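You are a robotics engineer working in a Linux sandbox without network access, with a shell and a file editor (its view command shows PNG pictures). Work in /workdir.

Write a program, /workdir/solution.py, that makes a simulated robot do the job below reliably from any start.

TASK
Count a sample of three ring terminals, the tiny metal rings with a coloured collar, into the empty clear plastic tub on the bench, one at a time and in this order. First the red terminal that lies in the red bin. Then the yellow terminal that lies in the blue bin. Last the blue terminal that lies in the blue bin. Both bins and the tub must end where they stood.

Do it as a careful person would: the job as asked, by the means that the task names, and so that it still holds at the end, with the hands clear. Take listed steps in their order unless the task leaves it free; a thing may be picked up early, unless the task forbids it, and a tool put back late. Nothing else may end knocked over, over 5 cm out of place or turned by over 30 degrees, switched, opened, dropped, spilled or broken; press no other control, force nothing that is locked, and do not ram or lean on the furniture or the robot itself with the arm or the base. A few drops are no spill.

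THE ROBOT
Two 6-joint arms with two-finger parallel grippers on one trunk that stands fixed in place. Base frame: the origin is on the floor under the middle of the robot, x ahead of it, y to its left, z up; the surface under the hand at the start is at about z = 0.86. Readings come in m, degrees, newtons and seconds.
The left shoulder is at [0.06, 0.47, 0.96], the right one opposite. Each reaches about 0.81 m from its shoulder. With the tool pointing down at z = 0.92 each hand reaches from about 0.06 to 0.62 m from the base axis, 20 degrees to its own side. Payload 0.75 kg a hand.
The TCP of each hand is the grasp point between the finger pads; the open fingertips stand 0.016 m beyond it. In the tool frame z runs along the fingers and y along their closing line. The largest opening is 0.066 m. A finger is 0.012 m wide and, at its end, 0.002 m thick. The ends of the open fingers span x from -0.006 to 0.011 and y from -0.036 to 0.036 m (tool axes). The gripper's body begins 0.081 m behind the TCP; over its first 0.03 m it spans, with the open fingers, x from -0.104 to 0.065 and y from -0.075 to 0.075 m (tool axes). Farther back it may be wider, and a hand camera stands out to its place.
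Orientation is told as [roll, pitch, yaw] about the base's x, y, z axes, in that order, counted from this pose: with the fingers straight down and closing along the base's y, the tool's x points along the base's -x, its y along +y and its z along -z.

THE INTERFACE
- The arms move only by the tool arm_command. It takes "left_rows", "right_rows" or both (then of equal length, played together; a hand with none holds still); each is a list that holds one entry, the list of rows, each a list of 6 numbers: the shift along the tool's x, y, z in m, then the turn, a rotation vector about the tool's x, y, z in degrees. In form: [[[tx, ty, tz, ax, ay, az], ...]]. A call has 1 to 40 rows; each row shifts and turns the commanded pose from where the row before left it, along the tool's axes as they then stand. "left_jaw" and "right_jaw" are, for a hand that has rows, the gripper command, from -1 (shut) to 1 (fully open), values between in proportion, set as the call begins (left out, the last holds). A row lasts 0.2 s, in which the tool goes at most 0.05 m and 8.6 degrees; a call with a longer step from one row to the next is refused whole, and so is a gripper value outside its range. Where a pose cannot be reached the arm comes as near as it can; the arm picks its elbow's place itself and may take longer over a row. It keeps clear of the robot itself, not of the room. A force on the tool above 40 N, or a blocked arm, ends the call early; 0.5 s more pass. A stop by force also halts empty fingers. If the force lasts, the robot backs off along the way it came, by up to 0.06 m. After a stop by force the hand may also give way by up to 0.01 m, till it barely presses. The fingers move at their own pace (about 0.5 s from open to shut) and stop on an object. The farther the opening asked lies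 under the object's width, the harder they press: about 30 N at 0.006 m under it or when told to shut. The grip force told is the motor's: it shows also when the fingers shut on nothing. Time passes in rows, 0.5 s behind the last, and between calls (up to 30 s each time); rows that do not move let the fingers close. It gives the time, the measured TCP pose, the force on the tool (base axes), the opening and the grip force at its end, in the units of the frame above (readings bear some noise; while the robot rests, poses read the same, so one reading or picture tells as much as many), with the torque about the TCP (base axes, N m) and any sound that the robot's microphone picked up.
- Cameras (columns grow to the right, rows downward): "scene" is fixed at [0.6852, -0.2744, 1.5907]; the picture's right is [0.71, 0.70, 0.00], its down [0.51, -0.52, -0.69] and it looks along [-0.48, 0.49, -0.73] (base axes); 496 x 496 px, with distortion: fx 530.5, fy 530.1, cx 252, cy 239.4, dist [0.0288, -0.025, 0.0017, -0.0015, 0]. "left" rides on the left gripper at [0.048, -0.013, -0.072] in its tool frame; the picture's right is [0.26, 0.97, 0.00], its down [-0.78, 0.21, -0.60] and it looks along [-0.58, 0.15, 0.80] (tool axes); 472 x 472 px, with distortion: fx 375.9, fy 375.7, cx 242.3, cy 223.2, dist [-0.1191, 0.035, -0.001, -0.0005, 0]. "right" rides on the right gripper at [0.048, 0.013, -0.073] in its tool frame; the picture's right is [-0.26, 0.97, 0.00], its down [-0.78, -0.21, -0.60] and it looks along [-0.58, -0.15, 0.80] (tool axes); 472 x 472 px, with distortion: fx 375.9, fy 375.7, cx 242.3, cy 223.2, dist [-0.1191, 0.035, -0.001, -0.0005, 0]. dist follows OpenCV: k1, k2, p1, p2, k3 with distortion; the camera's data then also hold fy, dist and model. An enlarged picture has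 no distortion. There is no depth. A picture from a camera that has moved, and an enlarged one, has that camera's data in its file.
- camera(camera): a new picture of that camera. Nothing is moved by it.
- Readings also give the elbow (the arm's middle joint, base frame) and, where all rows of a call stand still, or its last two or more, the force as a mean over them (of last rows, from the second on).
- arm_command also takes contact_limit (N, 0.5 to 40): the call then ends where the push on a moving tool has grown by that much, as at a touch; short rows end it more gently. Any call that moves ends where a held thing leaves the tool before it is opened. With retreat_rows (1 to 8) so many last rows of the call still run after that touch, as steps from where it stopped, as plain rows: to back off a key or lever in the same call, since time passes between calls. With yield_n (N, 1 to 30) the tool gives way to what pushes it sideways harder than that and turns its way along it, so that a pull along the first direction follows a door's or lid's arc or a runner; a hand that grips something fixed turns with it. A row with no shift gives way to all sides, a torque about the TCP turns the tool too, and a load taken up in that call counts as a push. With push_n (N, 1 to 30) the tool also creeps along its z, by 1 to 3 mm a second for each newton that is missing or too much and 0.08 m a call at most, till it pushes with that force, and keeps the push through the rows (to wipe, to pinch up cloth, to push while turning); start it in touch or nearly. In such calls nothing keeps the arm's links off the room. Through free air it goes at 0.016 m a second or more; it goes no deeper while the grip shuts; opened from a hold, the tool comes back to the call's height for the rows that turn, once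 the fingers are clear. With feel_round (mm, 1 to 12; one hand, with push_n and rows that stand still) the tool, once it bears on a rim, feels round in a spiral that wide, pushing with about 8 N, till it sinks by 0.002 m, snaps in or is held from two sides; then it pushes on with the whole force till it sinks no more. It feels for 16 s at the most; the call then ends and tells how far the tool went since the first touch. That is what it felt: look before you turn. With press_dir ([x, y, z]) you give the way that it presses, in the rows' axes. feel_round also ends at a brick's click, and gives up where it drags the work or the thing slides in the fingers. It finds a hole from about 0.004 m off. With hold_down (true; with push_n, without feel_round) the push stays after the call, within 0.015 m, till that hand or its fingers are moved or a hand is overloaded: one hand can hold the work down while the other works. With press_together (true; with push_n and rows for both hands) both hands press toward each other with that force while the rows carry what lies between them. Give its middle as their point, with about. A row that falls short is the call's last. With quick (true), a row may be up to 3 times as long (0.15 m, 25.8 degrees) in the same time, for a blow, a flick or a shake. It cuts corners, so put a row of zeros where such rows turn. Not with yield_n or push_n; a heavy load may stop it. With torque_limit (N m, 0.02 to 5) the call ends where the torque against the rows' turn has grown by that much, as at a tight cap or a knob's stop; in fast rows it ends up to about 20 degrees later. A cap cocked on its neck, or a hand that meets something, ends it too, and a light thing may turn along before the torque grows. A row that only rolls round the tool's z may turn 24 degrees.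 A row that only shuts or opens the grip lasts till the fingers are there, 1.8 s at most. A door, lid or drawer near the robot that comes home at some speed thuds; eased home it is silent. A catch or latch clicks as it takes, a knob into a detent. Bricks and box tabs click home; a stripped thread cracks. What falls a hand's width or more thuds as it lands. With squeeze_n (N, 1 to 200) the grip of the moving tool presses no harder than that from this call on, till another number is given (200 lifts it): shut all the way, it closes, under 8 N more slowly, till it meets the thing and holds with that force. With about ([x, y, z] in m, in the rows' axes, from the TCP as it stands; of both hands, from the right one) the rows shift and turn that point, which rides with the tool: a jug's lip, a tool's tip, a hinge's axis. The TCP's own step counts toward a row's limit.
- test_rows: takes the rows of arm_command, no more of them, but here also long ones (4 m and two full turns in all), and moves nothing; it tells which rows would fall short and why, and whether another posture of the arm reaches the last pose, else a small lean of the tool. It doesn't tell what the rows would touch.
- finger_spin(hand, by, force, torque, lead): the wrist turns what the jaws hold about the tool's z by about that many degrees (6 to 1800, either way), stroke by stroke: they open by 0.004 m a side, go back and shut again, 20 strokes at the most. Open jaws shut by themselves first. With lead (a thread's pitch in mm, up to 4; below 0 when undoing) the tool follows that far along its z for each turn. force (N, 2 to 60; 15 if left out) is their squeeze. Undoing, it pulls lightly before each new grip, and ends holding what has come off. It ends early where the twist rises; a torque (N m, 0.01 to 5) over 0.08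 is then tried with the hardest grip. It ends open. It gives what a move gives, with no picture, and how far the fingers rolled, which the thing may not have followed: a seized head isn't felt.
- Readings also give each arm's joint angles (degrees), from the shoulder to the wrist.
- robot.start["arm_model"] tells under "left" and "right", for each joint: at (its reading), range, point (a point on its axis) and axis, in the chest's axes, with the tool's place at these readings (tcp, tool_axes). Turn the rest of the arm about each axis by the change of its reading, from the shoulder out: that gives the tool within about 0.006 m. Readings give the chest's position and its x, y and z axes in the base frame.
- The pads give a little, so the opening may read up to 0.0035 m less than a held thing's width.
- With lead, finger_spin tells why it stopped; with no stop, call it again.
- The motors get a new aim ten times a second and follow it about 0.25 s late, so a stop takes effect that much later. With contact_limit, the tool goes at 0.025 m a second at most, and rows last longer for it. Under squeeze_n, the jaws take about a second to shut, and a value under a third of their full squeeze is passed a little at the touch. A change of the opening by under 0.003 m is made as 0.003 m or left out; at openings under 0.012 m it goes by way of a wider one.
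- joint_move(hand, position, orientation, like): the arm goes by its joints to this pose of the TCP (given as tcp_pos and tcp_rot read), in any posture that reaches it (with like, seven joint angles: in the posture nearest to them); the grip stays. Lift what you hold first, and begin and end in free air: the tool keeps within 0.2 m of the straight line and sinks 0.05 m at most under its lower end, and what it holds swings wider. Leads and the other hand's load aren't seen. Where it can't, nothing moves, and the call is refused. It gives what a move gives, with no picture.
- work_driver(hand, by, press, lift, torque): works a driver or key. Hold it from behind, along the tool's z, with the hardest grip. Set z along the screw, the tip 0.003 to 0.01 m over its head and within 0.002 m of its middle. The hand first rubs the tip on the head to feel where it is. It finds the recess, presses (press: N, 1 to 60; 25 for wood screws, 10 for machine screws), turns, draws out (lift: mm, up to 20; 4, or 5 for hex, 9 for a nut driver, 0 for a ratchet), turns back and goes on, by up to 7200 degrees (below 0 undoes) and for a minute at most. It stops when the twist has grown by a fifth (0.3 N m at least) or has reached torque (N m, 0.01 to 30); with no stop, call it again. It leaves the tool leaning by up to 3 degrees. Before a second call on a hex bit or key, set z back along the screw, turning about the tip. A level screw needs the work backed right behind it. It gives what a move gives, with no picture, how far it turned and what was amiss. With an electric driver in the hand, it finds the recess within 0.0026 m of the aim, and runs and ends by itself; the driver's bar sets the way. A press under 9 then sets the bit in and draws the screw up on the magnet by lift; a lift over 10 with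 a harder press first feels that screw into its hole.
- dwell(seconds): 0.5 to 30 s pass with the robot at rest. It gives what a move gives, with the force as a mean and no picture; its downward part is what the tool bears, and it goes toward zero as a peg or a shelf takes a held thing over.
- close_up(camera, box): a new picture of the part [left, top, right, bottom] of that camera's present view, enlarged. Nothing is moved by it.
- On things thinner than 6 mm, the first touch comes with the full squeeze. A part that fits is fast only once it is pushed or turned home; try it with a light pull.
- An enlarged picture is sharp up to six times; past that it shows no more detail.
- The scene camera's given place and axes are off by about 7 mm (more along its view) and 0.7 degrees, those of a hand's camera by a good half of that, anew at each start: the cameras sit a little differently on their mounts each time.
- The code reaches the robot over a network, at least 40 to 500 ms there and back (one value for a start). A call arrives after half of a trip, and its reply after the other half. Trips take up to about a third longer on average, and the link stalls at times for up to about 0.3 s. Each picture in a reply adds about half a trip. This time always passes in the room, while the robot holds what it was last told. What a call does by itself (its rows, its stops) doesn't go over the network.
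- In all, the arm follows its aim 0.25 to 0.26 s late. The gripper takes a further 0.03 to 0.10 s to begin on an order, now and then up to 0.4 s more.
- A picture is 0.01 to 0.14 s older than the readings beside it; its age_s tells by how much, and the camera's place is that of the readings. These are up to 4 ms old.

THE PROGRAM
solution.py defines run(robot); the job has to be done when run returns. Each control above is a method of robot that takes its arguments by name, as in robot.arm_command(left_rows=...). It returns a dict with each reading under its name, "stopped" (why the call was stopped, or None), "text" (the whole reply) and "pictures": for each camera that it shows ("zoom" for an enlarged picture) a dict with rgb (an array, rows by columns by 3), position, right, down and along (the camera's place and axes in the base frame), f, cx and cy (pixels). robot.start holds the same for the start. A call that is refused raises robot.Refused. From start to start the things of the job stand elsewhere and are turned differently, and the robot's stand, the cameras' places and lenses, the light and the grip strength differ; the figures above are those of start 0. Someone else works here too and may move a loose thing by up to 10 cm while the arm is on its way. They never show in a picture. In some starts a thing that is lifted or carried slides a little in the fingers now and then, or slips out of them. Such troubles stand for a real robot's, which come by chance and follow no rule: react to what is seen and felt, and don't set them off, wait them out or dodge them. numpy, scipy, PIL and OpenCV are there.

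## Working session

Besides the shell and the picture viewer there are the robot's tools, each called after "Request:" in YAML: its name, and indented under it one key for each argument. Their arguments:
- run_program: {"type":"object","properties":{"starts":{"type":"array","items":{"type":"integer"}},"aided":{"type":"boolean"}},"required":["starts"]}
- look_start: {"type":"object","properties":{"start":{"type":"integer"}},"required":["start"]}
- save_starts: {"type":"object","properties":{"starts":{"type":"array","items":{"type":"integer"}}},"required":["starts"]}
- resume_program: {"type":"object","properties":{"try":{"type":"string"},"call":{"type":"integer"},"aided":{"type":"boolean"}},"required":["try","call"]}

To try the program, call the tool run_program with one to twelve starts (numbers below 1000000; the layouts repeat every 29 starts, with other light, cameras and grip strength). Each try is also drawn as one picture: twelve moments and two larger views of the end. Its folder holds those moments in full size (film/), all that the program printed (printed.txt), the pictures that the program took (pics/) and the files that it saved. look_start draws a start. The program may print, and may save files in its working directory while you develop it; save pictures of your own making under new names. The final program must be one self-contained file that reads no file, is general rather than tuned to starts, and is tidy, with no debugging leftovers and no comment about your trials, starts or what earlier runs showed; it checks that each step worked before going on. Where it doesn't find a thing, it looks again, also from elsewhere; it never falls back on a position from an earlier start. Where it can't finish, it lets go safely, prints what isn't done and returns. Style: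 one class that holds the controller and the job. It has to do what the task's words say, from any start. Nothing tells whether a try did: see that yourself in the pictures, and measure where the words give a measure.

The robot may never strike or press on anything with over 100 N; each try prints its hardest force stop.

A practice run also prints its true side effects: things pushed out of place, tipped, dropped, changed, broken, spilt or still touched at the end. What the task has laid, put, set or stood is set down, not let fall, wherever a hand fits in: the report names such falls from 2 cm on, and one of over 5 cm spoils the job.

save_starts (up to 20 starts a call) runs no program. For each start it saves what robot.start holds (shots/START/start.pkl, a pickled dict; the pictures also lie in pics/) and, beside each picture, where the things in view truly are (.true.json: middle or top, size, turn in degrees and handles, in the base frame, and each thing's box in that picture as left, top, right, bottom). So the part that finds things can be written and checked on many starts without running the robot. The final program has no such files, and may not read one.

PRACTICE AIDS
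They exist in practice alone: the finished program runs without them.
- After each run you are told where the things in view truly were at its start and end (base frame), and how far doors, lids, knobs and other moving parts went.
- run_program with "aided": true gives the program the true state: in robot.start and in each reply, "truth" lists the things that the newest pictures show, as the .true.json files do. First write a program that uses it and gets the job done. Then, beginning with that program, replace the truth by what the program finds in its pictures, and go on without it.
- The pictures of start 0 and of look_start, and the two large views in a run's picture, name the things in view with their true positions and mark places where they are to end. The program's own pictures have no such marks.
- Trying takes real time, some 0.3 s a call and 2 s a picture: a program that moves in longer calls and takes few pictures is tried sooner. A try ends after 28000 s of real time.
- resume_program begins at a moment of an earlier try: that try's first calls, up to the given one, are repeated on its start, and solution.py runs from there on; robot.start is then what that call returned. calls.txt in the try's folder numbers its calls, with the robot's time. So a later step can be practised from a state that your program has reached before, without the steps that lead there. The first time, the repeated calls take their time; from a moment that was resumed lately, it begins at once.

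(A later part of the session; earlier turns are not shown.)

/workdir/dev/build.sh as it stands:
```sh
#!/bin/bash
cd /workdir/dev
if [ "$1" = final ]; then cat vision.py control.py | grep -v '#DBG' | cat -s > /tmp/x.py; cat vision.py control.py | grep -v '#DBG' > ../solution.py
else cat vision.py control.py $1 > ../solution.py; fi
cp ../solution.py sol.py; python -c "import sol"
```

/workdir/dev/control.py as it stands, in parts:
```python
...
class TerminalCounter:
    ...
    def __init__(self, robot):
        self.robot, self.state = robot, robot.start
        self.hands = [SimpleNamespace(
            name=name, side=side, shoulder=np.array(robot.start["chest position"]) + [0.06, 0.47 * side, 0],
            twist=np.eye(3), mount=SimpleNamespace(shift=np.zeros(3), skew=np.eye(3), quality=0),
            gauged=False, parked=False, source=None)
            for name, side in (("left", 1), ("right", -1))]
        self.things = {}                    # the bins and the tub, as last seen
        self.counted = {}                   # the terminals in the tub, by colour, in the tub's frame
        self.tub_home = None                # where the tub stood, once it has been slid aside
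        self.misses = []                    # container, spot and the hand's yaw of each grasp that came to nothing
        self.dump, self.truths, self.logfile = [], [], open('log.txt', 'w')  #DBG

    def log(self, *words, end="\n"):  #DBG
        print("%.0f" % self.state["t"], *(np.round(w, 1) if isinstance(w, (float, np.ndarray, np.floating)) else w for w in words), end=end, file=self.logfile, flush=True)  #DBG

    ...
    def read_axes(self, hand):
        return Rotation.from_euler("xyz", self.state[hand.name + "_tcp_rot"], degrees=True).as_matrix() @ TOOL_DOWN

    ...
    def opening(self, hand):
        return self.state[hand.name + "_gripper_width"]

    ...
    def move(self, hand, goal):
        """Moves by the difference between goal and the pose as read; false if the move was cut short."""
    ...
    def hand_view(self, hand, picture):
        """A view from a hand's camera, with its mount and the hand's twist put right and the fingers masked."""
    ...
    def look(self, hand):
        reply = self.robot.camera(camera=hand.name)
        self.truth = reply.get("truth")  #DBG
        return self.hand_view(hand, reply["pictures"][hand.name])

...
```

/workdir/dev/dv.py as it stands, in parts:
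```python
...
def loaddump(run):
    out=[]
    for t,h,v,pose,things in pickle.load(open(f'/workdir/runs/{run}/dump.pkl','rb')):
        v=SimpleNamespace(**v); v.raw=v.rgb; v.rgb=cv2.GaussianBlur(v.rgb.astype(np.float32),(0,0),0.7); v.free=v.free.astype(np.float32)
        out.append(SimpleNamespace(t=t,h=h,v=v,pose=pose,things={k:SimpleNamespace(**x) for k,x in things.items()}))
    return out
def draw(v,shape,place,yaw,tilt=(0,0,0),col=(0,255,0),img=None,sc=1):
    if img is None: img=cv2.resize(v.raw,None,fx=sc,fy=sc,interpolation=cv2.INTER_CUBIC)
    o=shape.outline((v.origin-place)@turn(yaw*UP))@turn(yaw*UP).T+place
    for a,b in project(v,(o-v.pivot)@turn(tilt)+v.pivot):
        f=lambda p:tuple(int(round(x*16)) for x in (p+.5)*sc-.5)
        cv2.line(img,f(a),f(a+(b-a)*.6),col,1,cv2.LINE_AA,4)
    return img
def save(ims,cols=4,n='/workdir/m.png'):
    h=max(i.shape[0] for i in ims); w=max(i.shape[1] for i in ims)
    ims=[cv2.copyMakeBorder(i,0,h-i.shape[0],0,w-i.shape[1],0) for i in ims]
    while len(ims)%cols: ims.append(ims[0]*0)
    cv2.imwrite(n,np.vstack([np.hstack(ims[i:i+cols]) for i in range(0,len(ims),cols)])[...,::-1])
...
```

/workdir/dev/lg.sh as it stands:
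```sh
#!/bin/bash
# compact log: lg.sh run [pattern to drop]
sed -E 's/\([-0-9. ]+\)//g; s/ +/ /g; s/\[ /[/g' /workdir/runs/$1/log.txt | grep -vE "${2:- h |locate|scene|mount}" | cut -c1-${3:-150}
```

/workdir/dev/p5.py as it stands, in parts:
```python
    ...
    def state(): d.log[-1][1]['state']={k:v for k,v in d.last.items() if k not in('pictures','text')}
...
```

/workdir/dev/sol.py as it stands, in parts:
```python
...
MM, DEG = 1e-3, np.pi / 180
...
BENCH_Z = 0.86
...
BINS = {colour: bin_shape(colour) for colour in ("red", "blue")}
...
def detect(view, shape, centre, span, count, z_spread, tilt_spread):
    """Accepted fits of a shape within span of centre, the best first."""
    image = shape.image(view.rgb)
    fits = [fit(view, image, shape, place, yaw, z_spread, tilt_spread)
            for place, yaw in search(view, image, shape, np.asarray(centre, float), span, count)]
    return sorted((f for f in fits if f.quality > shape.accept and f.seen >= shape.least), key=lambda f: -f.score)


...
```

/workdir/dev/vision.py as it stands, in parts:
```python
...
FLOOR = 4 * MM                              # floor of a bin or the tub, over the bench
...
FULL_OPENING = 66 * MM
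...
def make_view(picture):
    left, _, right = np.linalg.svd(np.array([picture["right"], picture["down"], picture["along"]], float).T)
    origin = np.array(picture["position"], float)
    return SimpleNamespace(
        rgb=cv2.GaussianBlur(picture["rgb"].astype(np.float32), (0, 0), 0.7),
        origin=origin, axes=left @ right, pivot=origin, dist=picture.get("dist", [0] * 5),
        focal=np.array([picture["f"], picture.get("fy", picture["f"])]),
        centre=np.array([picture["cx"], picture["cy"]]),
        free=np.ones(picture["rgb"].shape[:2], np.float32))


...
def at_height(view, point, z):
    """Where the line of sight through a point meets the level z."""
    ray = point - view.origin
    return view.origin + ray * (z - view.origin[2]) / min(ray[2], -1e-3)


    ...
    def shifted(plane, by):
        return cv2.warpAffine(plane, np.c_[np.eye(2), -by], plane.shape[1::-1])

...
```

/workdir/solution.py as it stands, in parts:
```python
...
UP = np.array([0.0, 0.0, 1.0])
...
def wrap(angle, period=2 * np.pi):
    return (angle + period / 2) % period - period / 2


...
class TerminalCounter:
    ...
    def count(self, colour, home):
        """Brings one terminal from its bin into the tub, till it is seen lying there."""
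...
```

```bash
cd /workdir; dev/lg.sh 044_start104 ' h |locate|scene|mount' 210 | tail -12; echo; dev/lg.sh 044_start103 ' h |scene|mount' 170 | sed -n '8,70p'; ls runs/044_start104 runs/044_start104/film; ls runs/044_start104/pics | tail -4
```

```text
104 scan r [370.6 -229. ] yellow [360. -250. 865.] -1 r0 q65 o176 blue [361. -210. 865.] 1 r0 q54 o137
104 grasp [-5.8 -20.5 4. ] 0.0 [-0.5 0. 0. ] gap 12.5 open 18.0 score 9.6
131 at [-2. -1.7 -0.1] [0.2 -0.6 0.6]133 grip 6.1
144 release [20. -3.8 6.9] [2.9 0. 3. ] gap 13.1
159 at [-0.3 0. 0.4] [0.1 0.2 -0.2]
172 scan r [351.9 -20.8] red [349. -24. 864.] 4 r0 q56 o-25 yellow [350. -47. 864.] 2 r0 q55 o-25
179 scan r [368.7 -229.3] blue [362. -210. 865.] 1 r0 q60 o118
179 grasp [-5.7 19.6 4. ] 0.0 [0.7 0. 0. ] gap 12.5 open 18.0 score 9.6
207 at [-1.4 -1. -0.4] [-0.1 -0.3 0.3]209 grip 6.4
220 release [-20. -3.8 6.9] [2.9 0. 3. ] gap 13.2
233 at [-0.8 -0.1 0.3] [-0.1 -0.2 0. ]
247 scan r [350.9 -23.8] blue [348. -7. 863.] 1 r0 q60 o-25 red [349. -25. 863.] 4 r0 q53 o-25 yellow [350. -48. 863.] 2 r0 q50 o-25

66 locate tub l [372.5 73.3 856.3] moved [-1.2 1.6 -2.7] drift -0.1 twist [-0.9 -0.2 -4.7] s 14 50
66 release [0. -3.7 6.9] [264.2 3. 0. ] gap 13.1
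82 at [1.9 -1.2 1.6] [0.1 -0.1 0.1]
92 locate tub l [372.2 72.1 857.1] moved [-0.3 -1.2 0.9] drift 0.7 twist [-0.9 -0.1 -5.5] s 26 81
92 scan l [372.5 73.3] red [373. 74. 861.] -96 r0 q60 o-25
106 locate blue bin r [420.4 -170.8 860.3] moved [-1.3 -0.4 2.2] drift 0.5 twist [1.8 2.8 1.6] s 29 51
106 scan r [421.7 -170.4] yellow [412. -192. 864.] 0 r0 q63 o227 blue [413. -153. 864.] 3 r0 q57 o187
106 grasp [-5.8 -20.7 4. ] 0.0 [0.1 0. 0. ] gap 12.5 open 18.0 score 9.6
121 lost sight at 20.0
129 locate blue bin r [421.8 -171.6 860.2] moved [1.5 -0.8 -0.1] drift -0.3 twist [2. 2.5 1.9] s 30 53
129 scan r [420.4 -170.8] yellow [470. -145. 864.] -98 r0 q63 o195 blue [414. -153. 864.] 4 r0 q57 o187
129 grasp [48.8 26.1 6.4] -180.0 [82.4 10.6 -10.6] gap 9.9 open 13.0 score 0.6
162 at [3.3 3.6 0.2] [0.2 0.6 -0.4]163 grip 6.1
174 locate tub r [372.2 70.1 857.5] moved [0. -1.9 0.4] drift 0.7 twist [3.1 2.6 1.3] s 19 69
174 release [20.2 -12. 20.2] [84.2 15.6 -9. ] gap 13.1
185 at [0.2 0.1 -0.4] [-0.2 0.4 -0.3]
196 locate tub r [369.1 74.4 859.8] moved [-3.2 4.2 2.3] drift -2.5 twist [3.8 3.2 3.8] s 15 81
196 scan r [372.2 70.1] red [370. 80. 864.] -95 r0 q56 o-29 yellow [348. 88. 864.] -92 r0 q32 o-30
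204 locate blue bin r [426.9 -168.7 860.4] moved [5.1 2.9 0.2] drift 1.5 twist [2.2 2.9 2.3] s 30 53
204 scan r [421.8 -171.6] blue [418. -150. 864.] 4 r0 q53 o187
204 grasp [-5.9 18.6 4. ] 0.0 [4.2 0. 0. ] gap 12.5 open 18.0 score 9.6
227 at [-0.1 -0.4 0.2] [-0.5 0.1 -0. ]229 grip 6.1
242 STOP [-5.7 -9.2 -5.7] [350. 33.8 1014.5] stopped in row 15 (right hand): the held thing left the tool; the commanded pose is now th 
248 locate tub r [373.2 70.2 857.1] moved [4.1 -4.2 -2.8] drift -0.0 twist [1.3 2.4 2.3] s 20 72
248 scan r [349.9 33.5] blue [368. -61. 860.] 40 r0 q55 o92 yellow [355. 82. 861.] -94 r0 q43 o-32 red [376. 73. 861.] -95 r0 q41 o-27
255 locate tub r [374.2 70.4 858.4] moved [1. 0.3 1.3] drift 0.2 twist [1. 2. 2.1] s 30 88
255 stray [-9.3 -16.5] [-10. 0. 0.]
275 locate blue bin l [455.3 -167.3 858.7] moved [28.3 1.5 -1.6] drift -1.4 twist [-2.1 -2.4 -4.1] s 20 46
275 scan l [368.4 -61.4] blue [373. -63. 860.] 41 r0 q52 o94
275 grasp [-16.1 136.6 4.4] -90.0 [310.5 -19.1 -19.1] gap 8.7 open 27.0 score -0.8
302 at [1.8 -2.9 0.7] [0.2 -0.9 -0.6]305 grip 0.0
319 locate blue bin l [455.4 -171. 860.1] moved [0.2 -3.7 1.3] drift 0.4 twist [-2.2 -2.8 -4.5] s 22 49
319 scan l [373.4 -63.5] blue [369. -60. 860.] 37 r0 q53 o92
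326 locate tub l [375.6 72.3 860.8] moved [1.3 1.9 2.4] drift 0.9 twist [-1.2 -1.4 -5.4] s 35 88
326 stray [-4.7 -4.1] [0. -10. 0.]
341 locate blue bin r [448.1 -169.6 859.2] moved [-7.3 1.4 -0.9] drift 0.1 twist [1.3 0.8 2.1] s 21 60
341 scan r [369.1 -60.5] blue [370. -60. 860.] 36 r0 q34 o94
341 grasp [-8.3 133.2 1.3] 20.0 [56.4 -14.5 3.9] gap 9.2 open 18.0 score 1.2
356 not in view at 110.0
366 at [-0.3 -0.2 2.4] [0.3 -0.2 0.2]368 grip 6.4
383 locate tub r [371.1 70.6 857.7] moved [-4.5 -1.7 -3.1] drift 0.3 twist [1.2 2.1 1.7] s 22 54
383 release [-19.4 -14.6 17.3] [264.2 18.2 -10.5] gap 8.2
396 at [1.4 2.1 -0.7] [0.3 0.5 -0.1]
407 locate tub r [373.3 70.6 860.2] moved [2.2 -0.1 2.4] drift -0.2 twist [0.7 1.4 1.9] s 41 82
407 scan r [371.1 70.6] red [375. 73. 864.] -96 r0 q61 o-26 blue [397. 84. 864.] -96 r0 q55 o-26 yellow [353. 81. 864.] -93 r0 q48 o-32
runs/044_start104:
calls.txt
dump.pkl
film
film.png
log.txt
pics
printed.txt
solution.py
truths.pkl

runs/044_start104/film:
00_0s.png
01_16s.png
02_37s.png
03_48s.png
04_67s.png
05_85s.png
06_113s.png
07_135s.png
08_161s.png
09_188s.png
10_223s.png
11_258s.png
167_right.json
167_right.png
192_right.json
192_right.png
```

View /workdir/runs/044_start104/film.png

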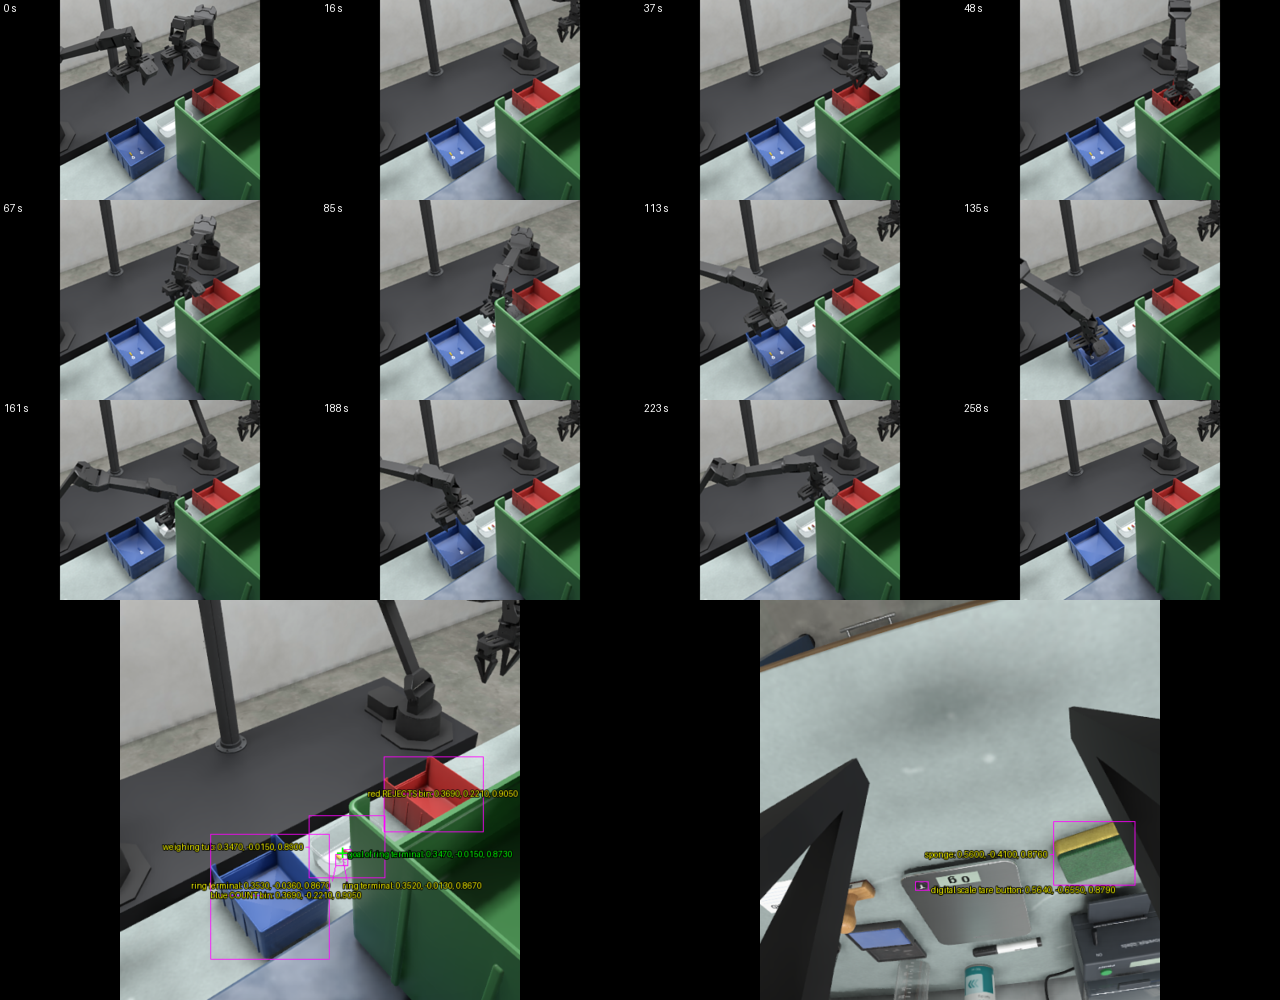

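```bash
cd /workdir/dev; cat dv.py | head -40; python dv.py 044_start104:247 044_start103:275,341,248
```

```text
import sys,pickle
from sol import *
np.set_printoptions(precision=1,suppress=True,linewidth=200)
def loaddump(run):
    out=[]
    for t,h,v,pose,things in pickle.load(open(f'/workdir/runs/{run}/dump.pkl','rb')):
        v=SimpleNamespace(**v); v.raw=v.rgb; v.rgb=cv2.GaussianBlur(v.rgb.astype(np.float32),(0,0),0.7); v.free=v.free.astype(np.float32)
        out.append(SimpleNamespace(t=t,h=h,v=v,pose=pose,things={k:SimpleNamespace(**x) for k,x in things.items()}))
    return out
def draw(v,shape,place,yaw,tilt=(0,0,0),col=(0,255,0),img=None,sc=1):
    if img is None: img=cv2.resize(v.raw,None,fx=sc,fy=sc,interpolation=cv2.INTER_CUBIC)
    o=shape.outline((v.origin-place)@turn(yaw*UP))@turn(yaw*UP).T+place
    for a,b in project(v,(o-v.pivot)@turn(tilt)+v.pivot):
        f=lambda p:tuple(int(round(x*16)) for x in (p+.5)*sc-.5)
        cv2.line(img,f(a),f(a+(b-a)*.6),col,1,cv2.LINE_AA,4)
    return img
def save(ims,cols=4,n='/workdir/m.png'):
    h=max(i.shape[0] for i in ims); w=max(i.shape[1] for i in ims)
    ims=[cv2.copyMakeBorder(i,0,h-i.shape[0],0,w-i.shape[1],0) for i in ims]
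    while len(ims)%cols: ims.append(ims[0]*0)
    cv2.imwrite(n,np.vstack([np.hstack(ims[i:i+cols]) for i in range(0,len(ims),cols)])[...,::-1])
if __name__=='__main__':
    ims=[]
    for a in sys.argv[1:]:
        run,ts=a.split(':'); L=loaddump(run)
        for t in ts.split(','):
            d=min(L,key=lambda d:abs(d.t-float(t))); img=d.v.raw.copy()
            if 'tub' in d.things and np.linalg.norm((d.things['tub'].place-d.pose[:3])[:2])<0.15: draw(d.v,TUB,d.things['tub'].place,d.things['tub'].yaw,img=img)
            cv2.putText(img,'%s %.0f'%(run,d.t),(5,465),0,0.5,(255,255,0)); ims.append(img)
    save(ims)
```

View /workdir/m.png

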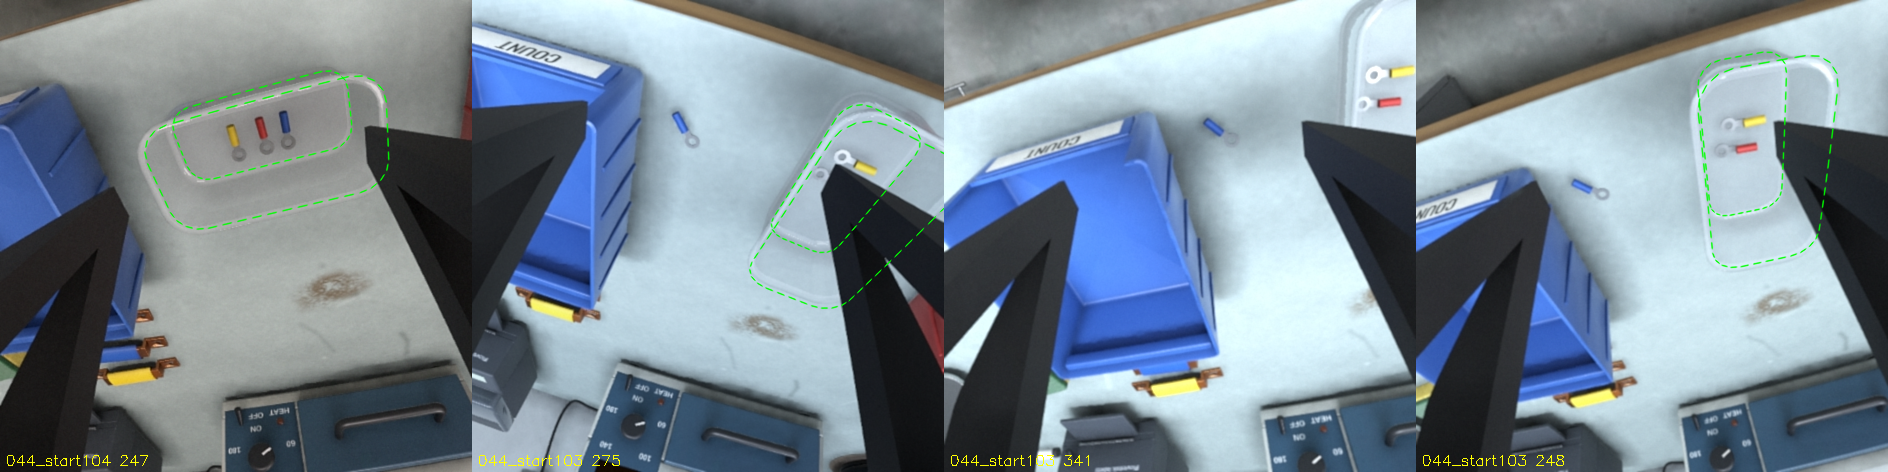

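```bash
cd /workdir/dev; cat > t_b2.py <<'E'
from dv import *
L=loaddump('044_start103'); ims=[]
for t in (275,319,341):
    d=min(L,key=lambda d:abs(d.t-t))
    for c,span in (([427,-169],0.025),([427,-169],0.11)):
        fits=detect(d.v,BINS['blue'],np.r_[np.array(c)*MM,BENCH_Z],span,6,3*MM,3*DEG)
        print(t,span,[(np.round(f.place/MM),np.round(f.tilt[:2]/DEG,1),round(f.score,1),f.seen) for f in fits])
    f=fits[0]; ims.append(draw(d.v,BINS['blue'],f.place,f.yaw,f.tilt))
save(ims,3)
E
python t_b2.py
```

```text
275 0.025 [(array([ 452., -172.,  859.]), array([-1.3, -2.2]), np.float64(20.3), 46), (array([ 452., -172.,  859.]), array([-1.3, -2.3]), np.float64(20.3), 46), (array([ 452., -172.,  859.]), array([-1.4, -2.2]), np.float64(20.3), 46), (array([ 423., -167.,  860.]), array([-1. ,  0.3]), np.float64(18.3), 46), (array([ 404., -174.,  863.]), array([1.7, 4. ]), np.float64(15.6), 39), (array([ 427., -188.,  859.]), array([-0.9, -1. ]), np.float64(12.7), 40)]
275 0.11 [(array([ 452., -172.,  859.]), array([-1.3, -2.2]), np.float64(20.3), 46), (array([ 452., -172.,  859.]), array([-1.3, -2.3]), np.float64(20.3), 46), (array([ 452., -172.,  859.]), array([-1.4, -2.2]), np.float64(20.3), 46), (array([ 423., -167.,  860.]), array([-1. ,  0.3]), np.float64(18.3), 46), (array([ 404., -174.,  863.]), array([1.7, 4. ]), np.float64(15.6), 39), (array([ 427., -188.,  859.]), array([-0.9, -1. ]), np.float64(12.7), 40)]
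319 0.025 [(array([ 457., -170.,  860.]), array([-0.1, -0.4]), np.float64(21.6), 49), (array([ 456., -171.,  860.]), array([-0.5, -0.3]), np.float64(21.6), 49), (array([ 457., -169.,  860.]), array([-0.1, -0.5]), np.float64(21.6), 49), (array([ 429., -167.,  861.]), array([-0.4,  2.4]), np.float64(17.5), 48), (array([ 431., -180.,  861.]), array([2.4, 0.3]), np.float64(13.0), 42), (array([ 459., -209.,  861.]), array([-0.4, -0.4]), np.float64(12.1), 41)]
319 0.11 [(array([ 457., -169.,  860.]), array([-0. , -0.5]), np.float64(21.7), 49), (array([ 457., -170.,  860.]), array([-0.1, -0.4]), np.float64(21.6), 49), (array([ 456., -171.,  860.]), array([-0.5, -0.3]), np.float64(21.6), 49), (array([ 457., -169.,  860.]), array([-0. , -0.5]), np.float64(21.5), 49), (array([ 431., -180.,  861.]), array([2.4, 0.3]), np.float64(13.0), 42), (array([ 459., -209.,  861.]), array([-0.4, -0.4]), np.float64(12.1), 41)]
341 0.025 [(array([ 448., -169.,  859.]), array([ 0.4, -1.2]), np.float64(21.2), 60), (array([ 448., -169.,  859.]), array([ 0.3, -1.2]), np.float64(21.2), 60), (array([ 450., -188.,  860.]), array([ 0.7, -1.7]), np.float64(19.6), 58), (array([ 449., -189.,  860.]), array([ 0.4, -1.4]), np.float64(19.2), 58), (array([ 413., -188.,  861.]), array([0.2, 3.2]), np.float64(16.6), 51), (array([ 451., -178.,  860.]), array([-0.2, -0.4]), np.float64(14.5), 60)]
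341 0.11 [(array([ 448., -169.,  859.]), array([ 0.4, -1.2]), np.float64(21.2), 60), (array([ 448., -169.,  859.]), array([ 0.3, -1.2]), np.float64(21.2), 60), (array([ 450., -188.,  860.]), array([ 0.7, -1.7]), np.float64(19.6), 58), (array([ 449., -189.,  860.]), array([ 0.4, -1.4]), np.float64(19.2), 58), (array([ 413., -188.,  861.]), array([0.2, 3.2]), np.float64(16.6), 51), (array([ 414., -206.,  862.]), array([0.5, 2.9]), np.float64(11.3), 48)]
```

View /workdir/m.png

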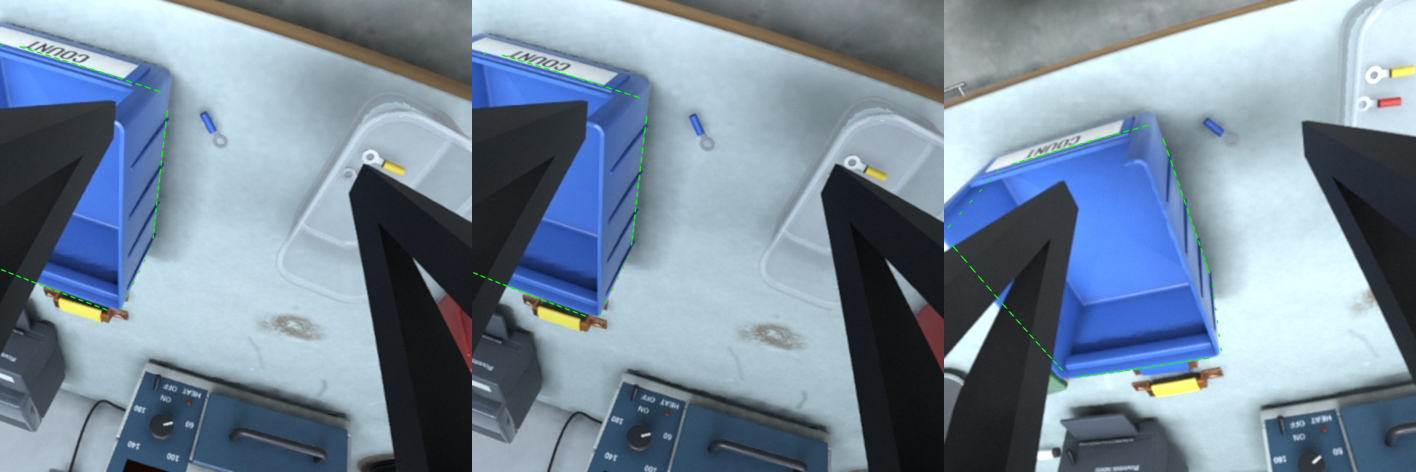

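```bash
cd /workdir/dev; ./build.sh final; cd ..; wc -l solution.py; awk 'length>120{print FILENAME": "FNR": "length": "$0}' solution.py; grep -n "DBG\|self.log\|print\|open(" solution.py; python - <<'E'
import ast,re
src=open('/workdir/solution.py').read(); t=ast.parse(src)
names=set()
for n in ast.walk(t):
    if isinstance(n,(ast.FunctionDef,ast.ClassDef)): names.add(n.name)
for n in t.body:
    if isinstance(n,ast.Assign):
        for x in ast.walk(n.targets[0]):
            if isinstance(x,ast.Name): names.add(x.id)
print([n for n in names if len(re.findall(r'\b'+n+r'\b',src))<2])
# unused locals
for f in ast.walk(t):
    if isinstance(f,ast.FunctionDef):
        st={x.id for x in ast.walk(f) if isinstance(x,ast.Name) and isinstance(x.ctx,ast.Store)}|{a.arg for a in f.args.args}
        ld={x.id for x in ast.walk(f) if isinstance(x,ast.Name) and isinstance(x.ctx,ast.Load)}
        u=st-ld-{'_','self'}
        if u: print(f.name,u)
print([m.start() for m in re.finditer(r'\n\n\n\n',src)], [src[:m.start()].count('\n') for m in re.finditer(r'\n\n\n    ',src)])
E
sed -n '/^class /,/def rise/p' solution.py; sed -n '/def hand_view/,/def look_at/p' solution.py
```

```text
1018 solution.py
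solution.py: 319: 121:             sides, ends = ((shifted(plane, -probe * way), plane, shifted(plane, probe * way)) for way in (across, along))
solution.py: 339: 126:         peaks.append((grid[margin + 2 * row, margin + 2 * column].astype(float), shape.yaws[scores[:, row, column].argmax()]))
solution.py: 533: 121:     (0, 0, 0), (-45, -40, -100), (-45, 40, 100), (30, 25, 40), (30, -25, -40), (60, 0, -100), (60, 0, 100), (-10, 0, 0))]
solution.py: 743: 123:             each.place = at_height(view, each.place, self.things[each.within].place[2] + FLOOR if each.within else BENCH_Z)
solution.py: 801: 124:             tips[:, :2] += np.clip(12 * axes[2, 0], -5, 5) * MM * axes[:2, 0]      # a pitched tip grips with its low corner
1010:                print(f"Not done: {trouble}.")
1014:            print(f"The {colour} terminal is {'in' if colour in self.counted else 'not in'} the tub.")
['__init__']
search {'total'}
[] [556]
class TerminalCounter:
    """Moves the arms, looks through the cameras and counts the terminals into the tub."""

    def __init__(self, robot):
        self.robot, self.state = robot, robot.start
        self.hands = [SimpleNamespace(
            name=name, side=side, shoulder=np.array(robot.start["chest position"]) + [0.06, 0.47 * side, 0],
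            twist=np.eye(3), mount=SimpleNamespace(shift=np.zeros(3), skew=np.eye(3), quality=0),
            gauged=False, parked=False, source=None)
            for name, side in (("left", 1), ("right", -1))]
        self.things = {}                    # the bins and the tub, as last seen
        self.counted = {}                   # the terminals in the tub, by colour, in the tub's frame
        self.tub_home = None                # where the tub stood, once it has been slid aside
        self.misses = []                    # container, spot and the hand's yaw of each grasp that came to nothing


    # ------------------------------------------------------------------------------ moving

    def read_axes(self, hand):
        return Rotation.from_euler("xyz", self.state[hand.name + "_tcp_rot"], degrees=True).as_matrix() @ TOOL_DOWN

    def pose(self, hand):
        """The hand's pose as read, with its axes put right by the twist that its camera has shown."""
        read = self.read_axes(hand)
        axes = hand.twist @ read
        sine = np.cross(-UP, axes[:, 2])
        lean = unit(sine) * np.arctan2(np.linalg.norm(sine), -axes[2, 2])
        level = turn(-lean) @ axes @ TOOL_DOWN
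        return np.r_[self.state[hand.name + "_tcp_pos"] + read @ TIP, np.arctan2(level[1, 0], level[0, 0]), lean[:2]]

    def opening(self, hand):
        return self.state[hand.name + "_gripper_width"]

    def holding(self, hand):
        return 3 * MM < self.opening(hand) < 20 * MM and self.state[hand.name + "_finger_force"] > SQUEEZE / 2

    def send(self, hand, rows, opening=None):
        orders = {hand.name + "_rows": [np.asarray(rows, float).tolist()]}
        if opening is not None:
            orders[hand.name + "_jaw"] = 2 * opening / FULL_OPENING - 1
        self.state, hand.parked = self.robot.arm_command(squeeze_n=SQUEEZE, **orders), False
        return not self.state["stopped"]

    def grip(self, hand, opening):
        self.send(hand, np.zeros((3, 6)), opening)

    def nudge(self, hand, shift):
        self.send(hand, [[*shift @ self.read_axes(hand), 0, 0, 0]])

    def move(self, hand, goal):
        """Moves by the difference between goal and the pose as read; false if the move was cut short."""
        start, goal = self.pose(hand), aim(hand, goal)
        way = goal - start
        way[3] = wrap(way[3])
        way[3] += 2 * np.pi * round((roll(hand, goal) - roll(hand, start) - way[3]) / (2 * np.pi))
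        count = int(max(np.linalg.norm(way[:3]) / 0.025, np.linalg.norm(way[3:]) / (6 * DEG))) + 1
        poses = start + np.linspace(0, 1, count + 1)[:, None] * way
        axes = [hand.twist.T @ tool_axes(pose) for pose in poses]
        centres = [pose[:3] - frame @ TIP for pose, frame in zip(poses, axes)]
        rows = [np.r_[(centres[k + 1] - centres[k]) @ axes[k],
                      Rotation.from_matrix(axes[k].T @ axes[k + 1]).as_rotvec(degrees=True)] for k in range(count)]
        return all(self.send(hand, rows[k:k + 40]) for k in range(0, count, 40))

    def reach(self, hand, goal, tolerance, sinking=False):
        """Moves again and again, as friction holds the arm back, till it is within tolerance of goal.

        A sinking hand never turns back up, since the arm would then lose its next steps down in the friction.
        """
        goal = aim(hand, goal)
        for _ in range(4):
            pose = self.pose(hand)
            goal[2] = min(goal[2], pose[2]) if sinking else goal[2]
            if np.linalg.norm((goal - pose)[:3]) < tolerance and np.linalg.norm(wrap(goal - pose)[3:]) < 3 * DEG:
                break
            if not self.move(hand, goal):
                return False
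        return True

    def rise(self, hand):
    def hand_view(self, hand, picture):
        """A view from a hand's camera, with its mount and the hand's twist put right and the fingers masked."""
        view, read, centre = make_view(picture), self.read_axes(hand), np.array(self.state[hand.name + "_tcp_pos"])
        if hand.mount.quality < 0.5 and self.opening(hand) > 0.9 * FULL_OPENING and "dist" in picture:
            own = SimpleNamespace(**{**vars(view), "origin": (view.origin - centre) @ read, "axes": read.T @ view.axes})
            hand.mount = max(hand.mount, fit_mount(own, self.opening(hand)), key=lambda mount: mount.quality)
        view.origin, view.axes = view.origin + read @ hand.mount.shift, read @ hand.mount.skew @ read.T @ view.axes
        for side in (1, -1):
            blank(view, centre + finger_points(self.opening(hand), side).reshape(-1, 3) @ read.T)
        view.pivot = centre + read @ TIP
        tilt_view(view, hand.twist)
        return view

    def look(self, hand):
        reply = self.robot.camera(camera=hand.name)
        return self.hand_view(hand, reply["pictures"][hand.name])

    def look_at(self, spot, hand=None, yaw=0):
```

```bash
cd /workdir/dev; python - <<'E'
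def edit(fn,pairs):
    s=open(fn).read()
    for a,b in pairs:
        assert s.count(a)==1,(a,s.count(a))
        s=s.replace(a,b)
    open(fn,'w').write(s)
edit('vision.py',[
('''            sides, ends = ((shifted(plane, -probe * way), plane, shifted(plane, probe * way)) for way in (across, along))
''','''            sides, ends = ((shifted(plane, -probe * way), plane, shifted(plane, probe * way))
                           for way in (across, along))
'''),
('''        peaks.append((grid[margin + 2 * row, margin + 2 * column].astype(float), shape.yaws[scores[:, row, column].argmax()]))
''','''        place = grid[margin + 2 * row, margin + 2 * column].astype(float)
        peaks.append((place, shape.yaws[scores[:, row, column].argmax()]))
'''),
('''dist=picture.get("dist", [0] * 5),''','''dist=picture.get("dist", np.zeros(5)),'''),
])
edit('control.py',[
('''    (0, 0, 0), (-45, -40, -100), (-45, 40, 100), (30, 25, 40), (30, -25, -40), (60, 0, -100), (60, 0, 100), (-10, 0, 0))]
''','''    (0, 0, 0), (-45, -40, -100), (-45, 40, 100), (30, 25, 40), (30, -25, -40),
    (60, 0, -100), (60, 0, 100), (-10, 0, 0))]
'''),
('''            each.place = at_height(view, each.place, self.things[each.within].place[2] + FLOOR if each.within else BENCH_Z)
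''','''            floor = self.things[each.within].place[2] + FLOOR if each.within else BENCH_Z
            each.place = at_height(view, each.place, floor)
'''),
('''            tips[:, :2] += np.clip(12 * axes[2, 0], -5, 5) * MM * axes[:2, 0]      # a pitched tip grips with its low corner
''','''            tips[:, :2] += np.clip(12 * axes[2, 0], -5, 5) * MM * axes[:2, 0]   # a pitched tip grips by its low corner
'''),
('''open('log.txt', 'w')  #DBG

''','''open('log.txt', 'w')  #DBG
#DBG
'''),
('''    def hand_view(self, hand, picture):
        """A view from a hand's camera, with its mount and the hand's twist put right and the fingers masked."""
        view, read, centre = make_view(picture), self.read_axes(hand), np.array(self.state[hand.name + "_tcp_pos"])
        if hand.mount.quality < 0.5 and self.opening(hand) > 0.9 * FULL_OPENING and "dist" in picture:
''','''    def look(self, hand):
        """A view from a hand's camera, with its mount and the hand's twist put right and the fingers masked."""
        picture = self.robot.camera(camera=hand.name)["pictures"][hand.name]
        view, read, centre = make_view(picture), self.read_axes(hand), np.array(self.state[hand.name + "_tcp_pos"])
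        if hand.mount.quality < 0.5 and self.opening(hand) > 0.9 * FULL_OPENING:
'''),
('''    def look(self, hand):
        reply = self.robot.camera(camera=hand.name)
        self.truth = reply.get("truth")  #DBG
        return self.hand_view(hand, reply["pictures"][hand.name])

''',''),
])
E
./build.sh final; cd ..; awk 'length>120{print FILENAME": "FNR": "length": "$0}' solution.py; sed -n '/def rise/,$p' solution.py | sed -n '/def pick/,$p'
```

```text
    def pick(self, hand, terminal, plan):
        """Goes down on a terminal by sight and grips its collar; gives its corners in the hand, or None."""
        pose = plan.pose
        if plan.gap < -8 * MM or not self.travel(hand, backed_off(pose, APPROACH)):
            return None
        self.grip(hand, plan.grip.opening)
        for distance, trust in np.array([[110, 0], [55, 4], [20, 5]]) * MM:     # only close looks tell the height
            if not self.reach(hand, backed_off(pose, distance), 1.5 * MM + 0.08 * distance, sinking=True):
                return None
            seen = follow(self.look(hand), terminal, 6 * MM + 0.15 * distance, trust)
            if not seen and distance > 0.1 and np.linalg.norm(self.pose(hand)[4:] - pose[4:]) > 5 * DEG:
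                continue                    # at the end of its reach the hand could not face the terminal yet
            if not seen:
                return None
            pose, terminal = pose + np.r_[seen.place - terminal.place, wrap(seen.yaw - terminal.yaw, np.pi), 0, 0], seen
        self.move(hand, pose + np.r_[10 * MM * UP, 0, 0, 0])
        # Level tips are eased off the floor, or they would drag the bin; leaning ones have to stay down.
        if self.lower(hand, pose[:3] - 6 * MM * UP):
            self.nudge(hand, np.interp(np.linalg.norm(pose[4:]) / DEG, [6, 20], [8, 0]) * MM * UP)
        self.grip(hand, 0)
        for _ in range(3):                  # tips that bear on the floor may stall before they meet the collar
            if self.opening(hand) > plan.grip.width + 1.5 * MM:
                self.nudge(hand, 4 * MM * UP)
                self.grip(hand, 0)
        if not self.holding(hand) or abs(self.opening(hand) - plan.grip.width) > 1.5 * MM:
            self.grip(hand, plan.grip.opening)
            return None
        hand.source = self.pose(hand)
        return (to_world(terminal, TERMINAL_CORNERS) - pose[:3]) @ tool_axes(hand.source)

    def set_down(self, hand, pose):
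        """Lowers what the hand holds to a pose and lets go; false if the way down was cut short."""
        if not self.travel(hand, backed_off(pose, APPROACH)):
            return False
        for distance in np.array([85, 45, 12]) * MM:
            if not self.reach(hand, backed_off(pose, distance), 2 * MM + 0.04 * distance, sinking=True):
                return False
        if self.lower(hand, pose[:3]):
            self.nudge(hand, 8 * MM * UP)
        if self.pose(hand)[2] > pose[2] + 0.02:
            return False
        self.grip(hand, self.opening(hand) + PLAY)
        return True

    def put(self, hand, load):
        """Carries what the hand holds into the tub and sets it down; false if it is lost on the way."""
        for _ in range(4):
            _, view = self.look_at(self.things["tub"].place, hand, self.plan_release(hand, load).pose[3])
            if self.holding(hand) and self.locate(hand, view, "tub"):
                plan = self.plan_release(hand, load)
                if plan.gap > -4 * MM and self.set_down(hand, plan.pose):
                    return True
            elif self.holding(hand):
                self.survey(["tub"])
            if not self.holding(hand):
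                return False
        raise RuntimeError("found no way into the tub")

    def slide_tub(self, goal):
        """Takes the tub by its rim and slides it along the bench to goal, unless it is seen standing there."""
        for _ in range(3):
            hand = min(self.hands, key=lambda each: self.plan_hold(each, goal).cost)
            if not self.locate(*self.look_at(self.things["tub"].place, hand), "tub"):
                self.survey(["tub"])
                continue
            tub, pose = self.things["tub"], self.plan_hold(hand, goal).pose
            shift = (goal - tub.place) * [1, 1, 0]
            if np.linalg.norm(shift) < 12 * MM:
                return
            self.travel(hand, pose)
            self.grip(hand, ASTRIDE)
            if all(self.reach(hand, backed_off(pose, distance), 3 * MM, sinking=True) for distance in (0.025, 0)):
                self.grip(hand, 0)
                if self.opening(hand) > 3 * MM:
                    self.tub_home = tub.place if self.tub_home is None else self.tub_home
                    self.reach(hand, self.pose(hand) + np.r_[shift, 0, 0, 0], 3 * MM)
                    tub.place = tub.place + shift
                self.grip(hand, ASTRIDE)
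        raise RuntimeError("could not slide the tub")

    def prepare_stray(self, hand, terminal):
        """For a terminal on the bench: slides the tub aside if need be; gives the hand that then gets at it best."""
        if np.linalg.norm(self.things["tub"].place - terminal.place) < 0.2:
            self.locate(*self.look_at(self.things["tub"].place, hand), "tub")
        scores, shift = [self.plan_grasp(each, terminal).score for each in self.hands], self.plan_room(terminal)
        if (self.tried(terminal) or max(scores) < 0) and np.linalg.norm(shift) > 15 * MM:
            self.slide_tub(self.things["tub"].place + shift)
            scores = [self.plan_grasp(each, terminal).score for each in self.hands]
        return self.hands[np.argmax(scores)]

    def count(self, colour, home):
        """Brings one terminal from its bin into the tub, till it is seen lying there."""
        near, hand, yaw = self.things[home].place, None, 0
        for _ in range(12):
            hand, terminal = self.find(colour, near, hand, yaw)
            if not terminal.within:
                yaw = self.pose(hand)[3]
                hand, terminal = self.find(colour, terminal.place, self.prepare_stray(hand, terminal), yaw)
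            if terminal.within == "tub":
                self.counted[colour] = to_local(self.things["tub"], terminal.place)
                return
            plan = self.plan_grasp(hand, terminal)
            load = self.pick(hand, terminal, plan)
            if load is None:
                self.misses.append((*self.address(terminal.place), plan.pose[3]))
                near, yaw = terminal.place, 0
            elif self.put(hand, load):
                near, yaw = self.things["tub"].place, self.pose(hand)[3]
            else:
                near, yaw = np.r_[self.pose(hand)[:2], BENCH_Z], 0
        raise RuntimeError(f"could not bring the {colour} terminal into the tub")

    def count_all(self):
        self.survey(SHAPES)
        for colour, home in JOB:
            self.count(colour, home)
            self.tidy()

    def tidy(self):
        """Puts back what a hand still holds, and the tub if it was slid aside."""
        for hand in self.hands:
            if self.holding(hand):
                self.set_down(hand, hand.source)
        if self.tub_home is not None:
            self.slide_tub(self.tub_home)
            self.tub_home = None

    def run(self):
        for stage in (self.count_all, self.tidy):
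            try:
                stage()
            except (RuntimeError, self.robot.Refused) as trouble:
                print(f"Not done: {trouble}.")
        for hand in self.hands:
            self.park(hand)
        for colour, _ in JOB:
            print(f"The {colour} terminal is {'in' if colour in self.counted else 'not in'} the tub.")


def run(robot):
    TerminalCounter(robot).run()
```

```bash
cd /workdir/dev; python - <<'E'
s=open('control.py').read()
a=s.index('            if not seen and distance > 0.1'); b=s.index('        self.move(hand, pose + np.r_[10 * MM * UP')
s=s[:a]+'''            if not seen: self.log("lost sight at", distance / MM)  #DBG
            if seen: self.log("  h", (self.pose(hand)[2] - pose[2]) / MM, "shift", (seen.place - terminal.place) / MM, wrap(seen.yaw - terminal.yaw) / DEG, "r", seen.shape.rolled / DEG, "q", round(seen.quality * 100), seen.seen)  #DBG
            facing = distance < 0.1 or np.linalg.norm(self.pose(hand)[4:] - pose[4:]) < 5 * DEG     # reach may forbid
            if seen:
                pose = pose + np.r_[seen.place - terminal.place, wrap(seen.yaw - terminal.yaw, np.pi), 0, 0]
                terminal = seen
            elif facing:
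                return None
'''+s[b:]
s=s.replace('''            facing = distance < 0.1 or np.linalg.norm(self.pose(hand)[4:] - pose[4:]) < 5 * DEG     # reach may forbid
''','''            # At the end of its reach the hand may not yet face the terminal for the first look.
            facing = distance < 0.1 or np.linalg.norm(self.pose(hand)[4:] - pose[4:]) < 5 * DEG
''')
open('control.py','w').write(s)
E
./build.sh final; cd ..; awk 'length>120{print FILENAME": "FNR": "length": "$0}' solution.py; sed -n '/def pick/,/self.grip(hand, 0)/p' solution.py; grep -c DBG solution.py; md5sum solution.py; cp solution.py dev/final_045.py
```

```text
    def pick(self, hand, terminal, plan):
        """Goes down on a terminal by sight and grips its collar; gives its corners in the hand, or None."""
        pose = plan.pose
        if plan.gap < -8 * MM or not self.travel(hand, backed_off(pose, APPROACH)):
            return None
        self.grip(hand, plan.grip.opening)
        for distance, trust in np.array([[110, 0], [55, 4], [20, 5]]) * MM:     # only close looks tell the height
            if not self.reach(hand, backed_off(pose, distance), 1.5 * MM + 0.08 * distance, sinking=True):
                return None
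            seen = follow(self.look(hand), terminal, 6 * MM + 0.15 * distance, trust)
            # At the end of its reach the hand may not yet face the terminal for the first look.
            facing = distance < 0.1 or np.linalg.norm(self.pose(hand)[4:] - pose[4:]) < 5 * DEG
            if seen:
                pose = pose + np.r_[seen.place - terminal.place, wrap(seen.yaw - terminal.yaw, np.pi), 0, 0]
                terminal = seen
            elif facing:
                return None
        self.move(hand, pose + np.r_[10 * MM * UP, 0, 0, 0])
        # Level tips are eased off the floor, or they would drag the bin; leaning ones have to stay down.
        if self.lower(hand, pose[:3] - 6 * MM * UP):
            self.nudge(hand, np.interp(np.linalg.norm(pose[4:]) / DEG, [6, 20], [8, 0]) * MM * UP)
        self.grip(hand, 0)
0
9f92d9a274e4a95cdc6cbe58500e436a  solution.py
```

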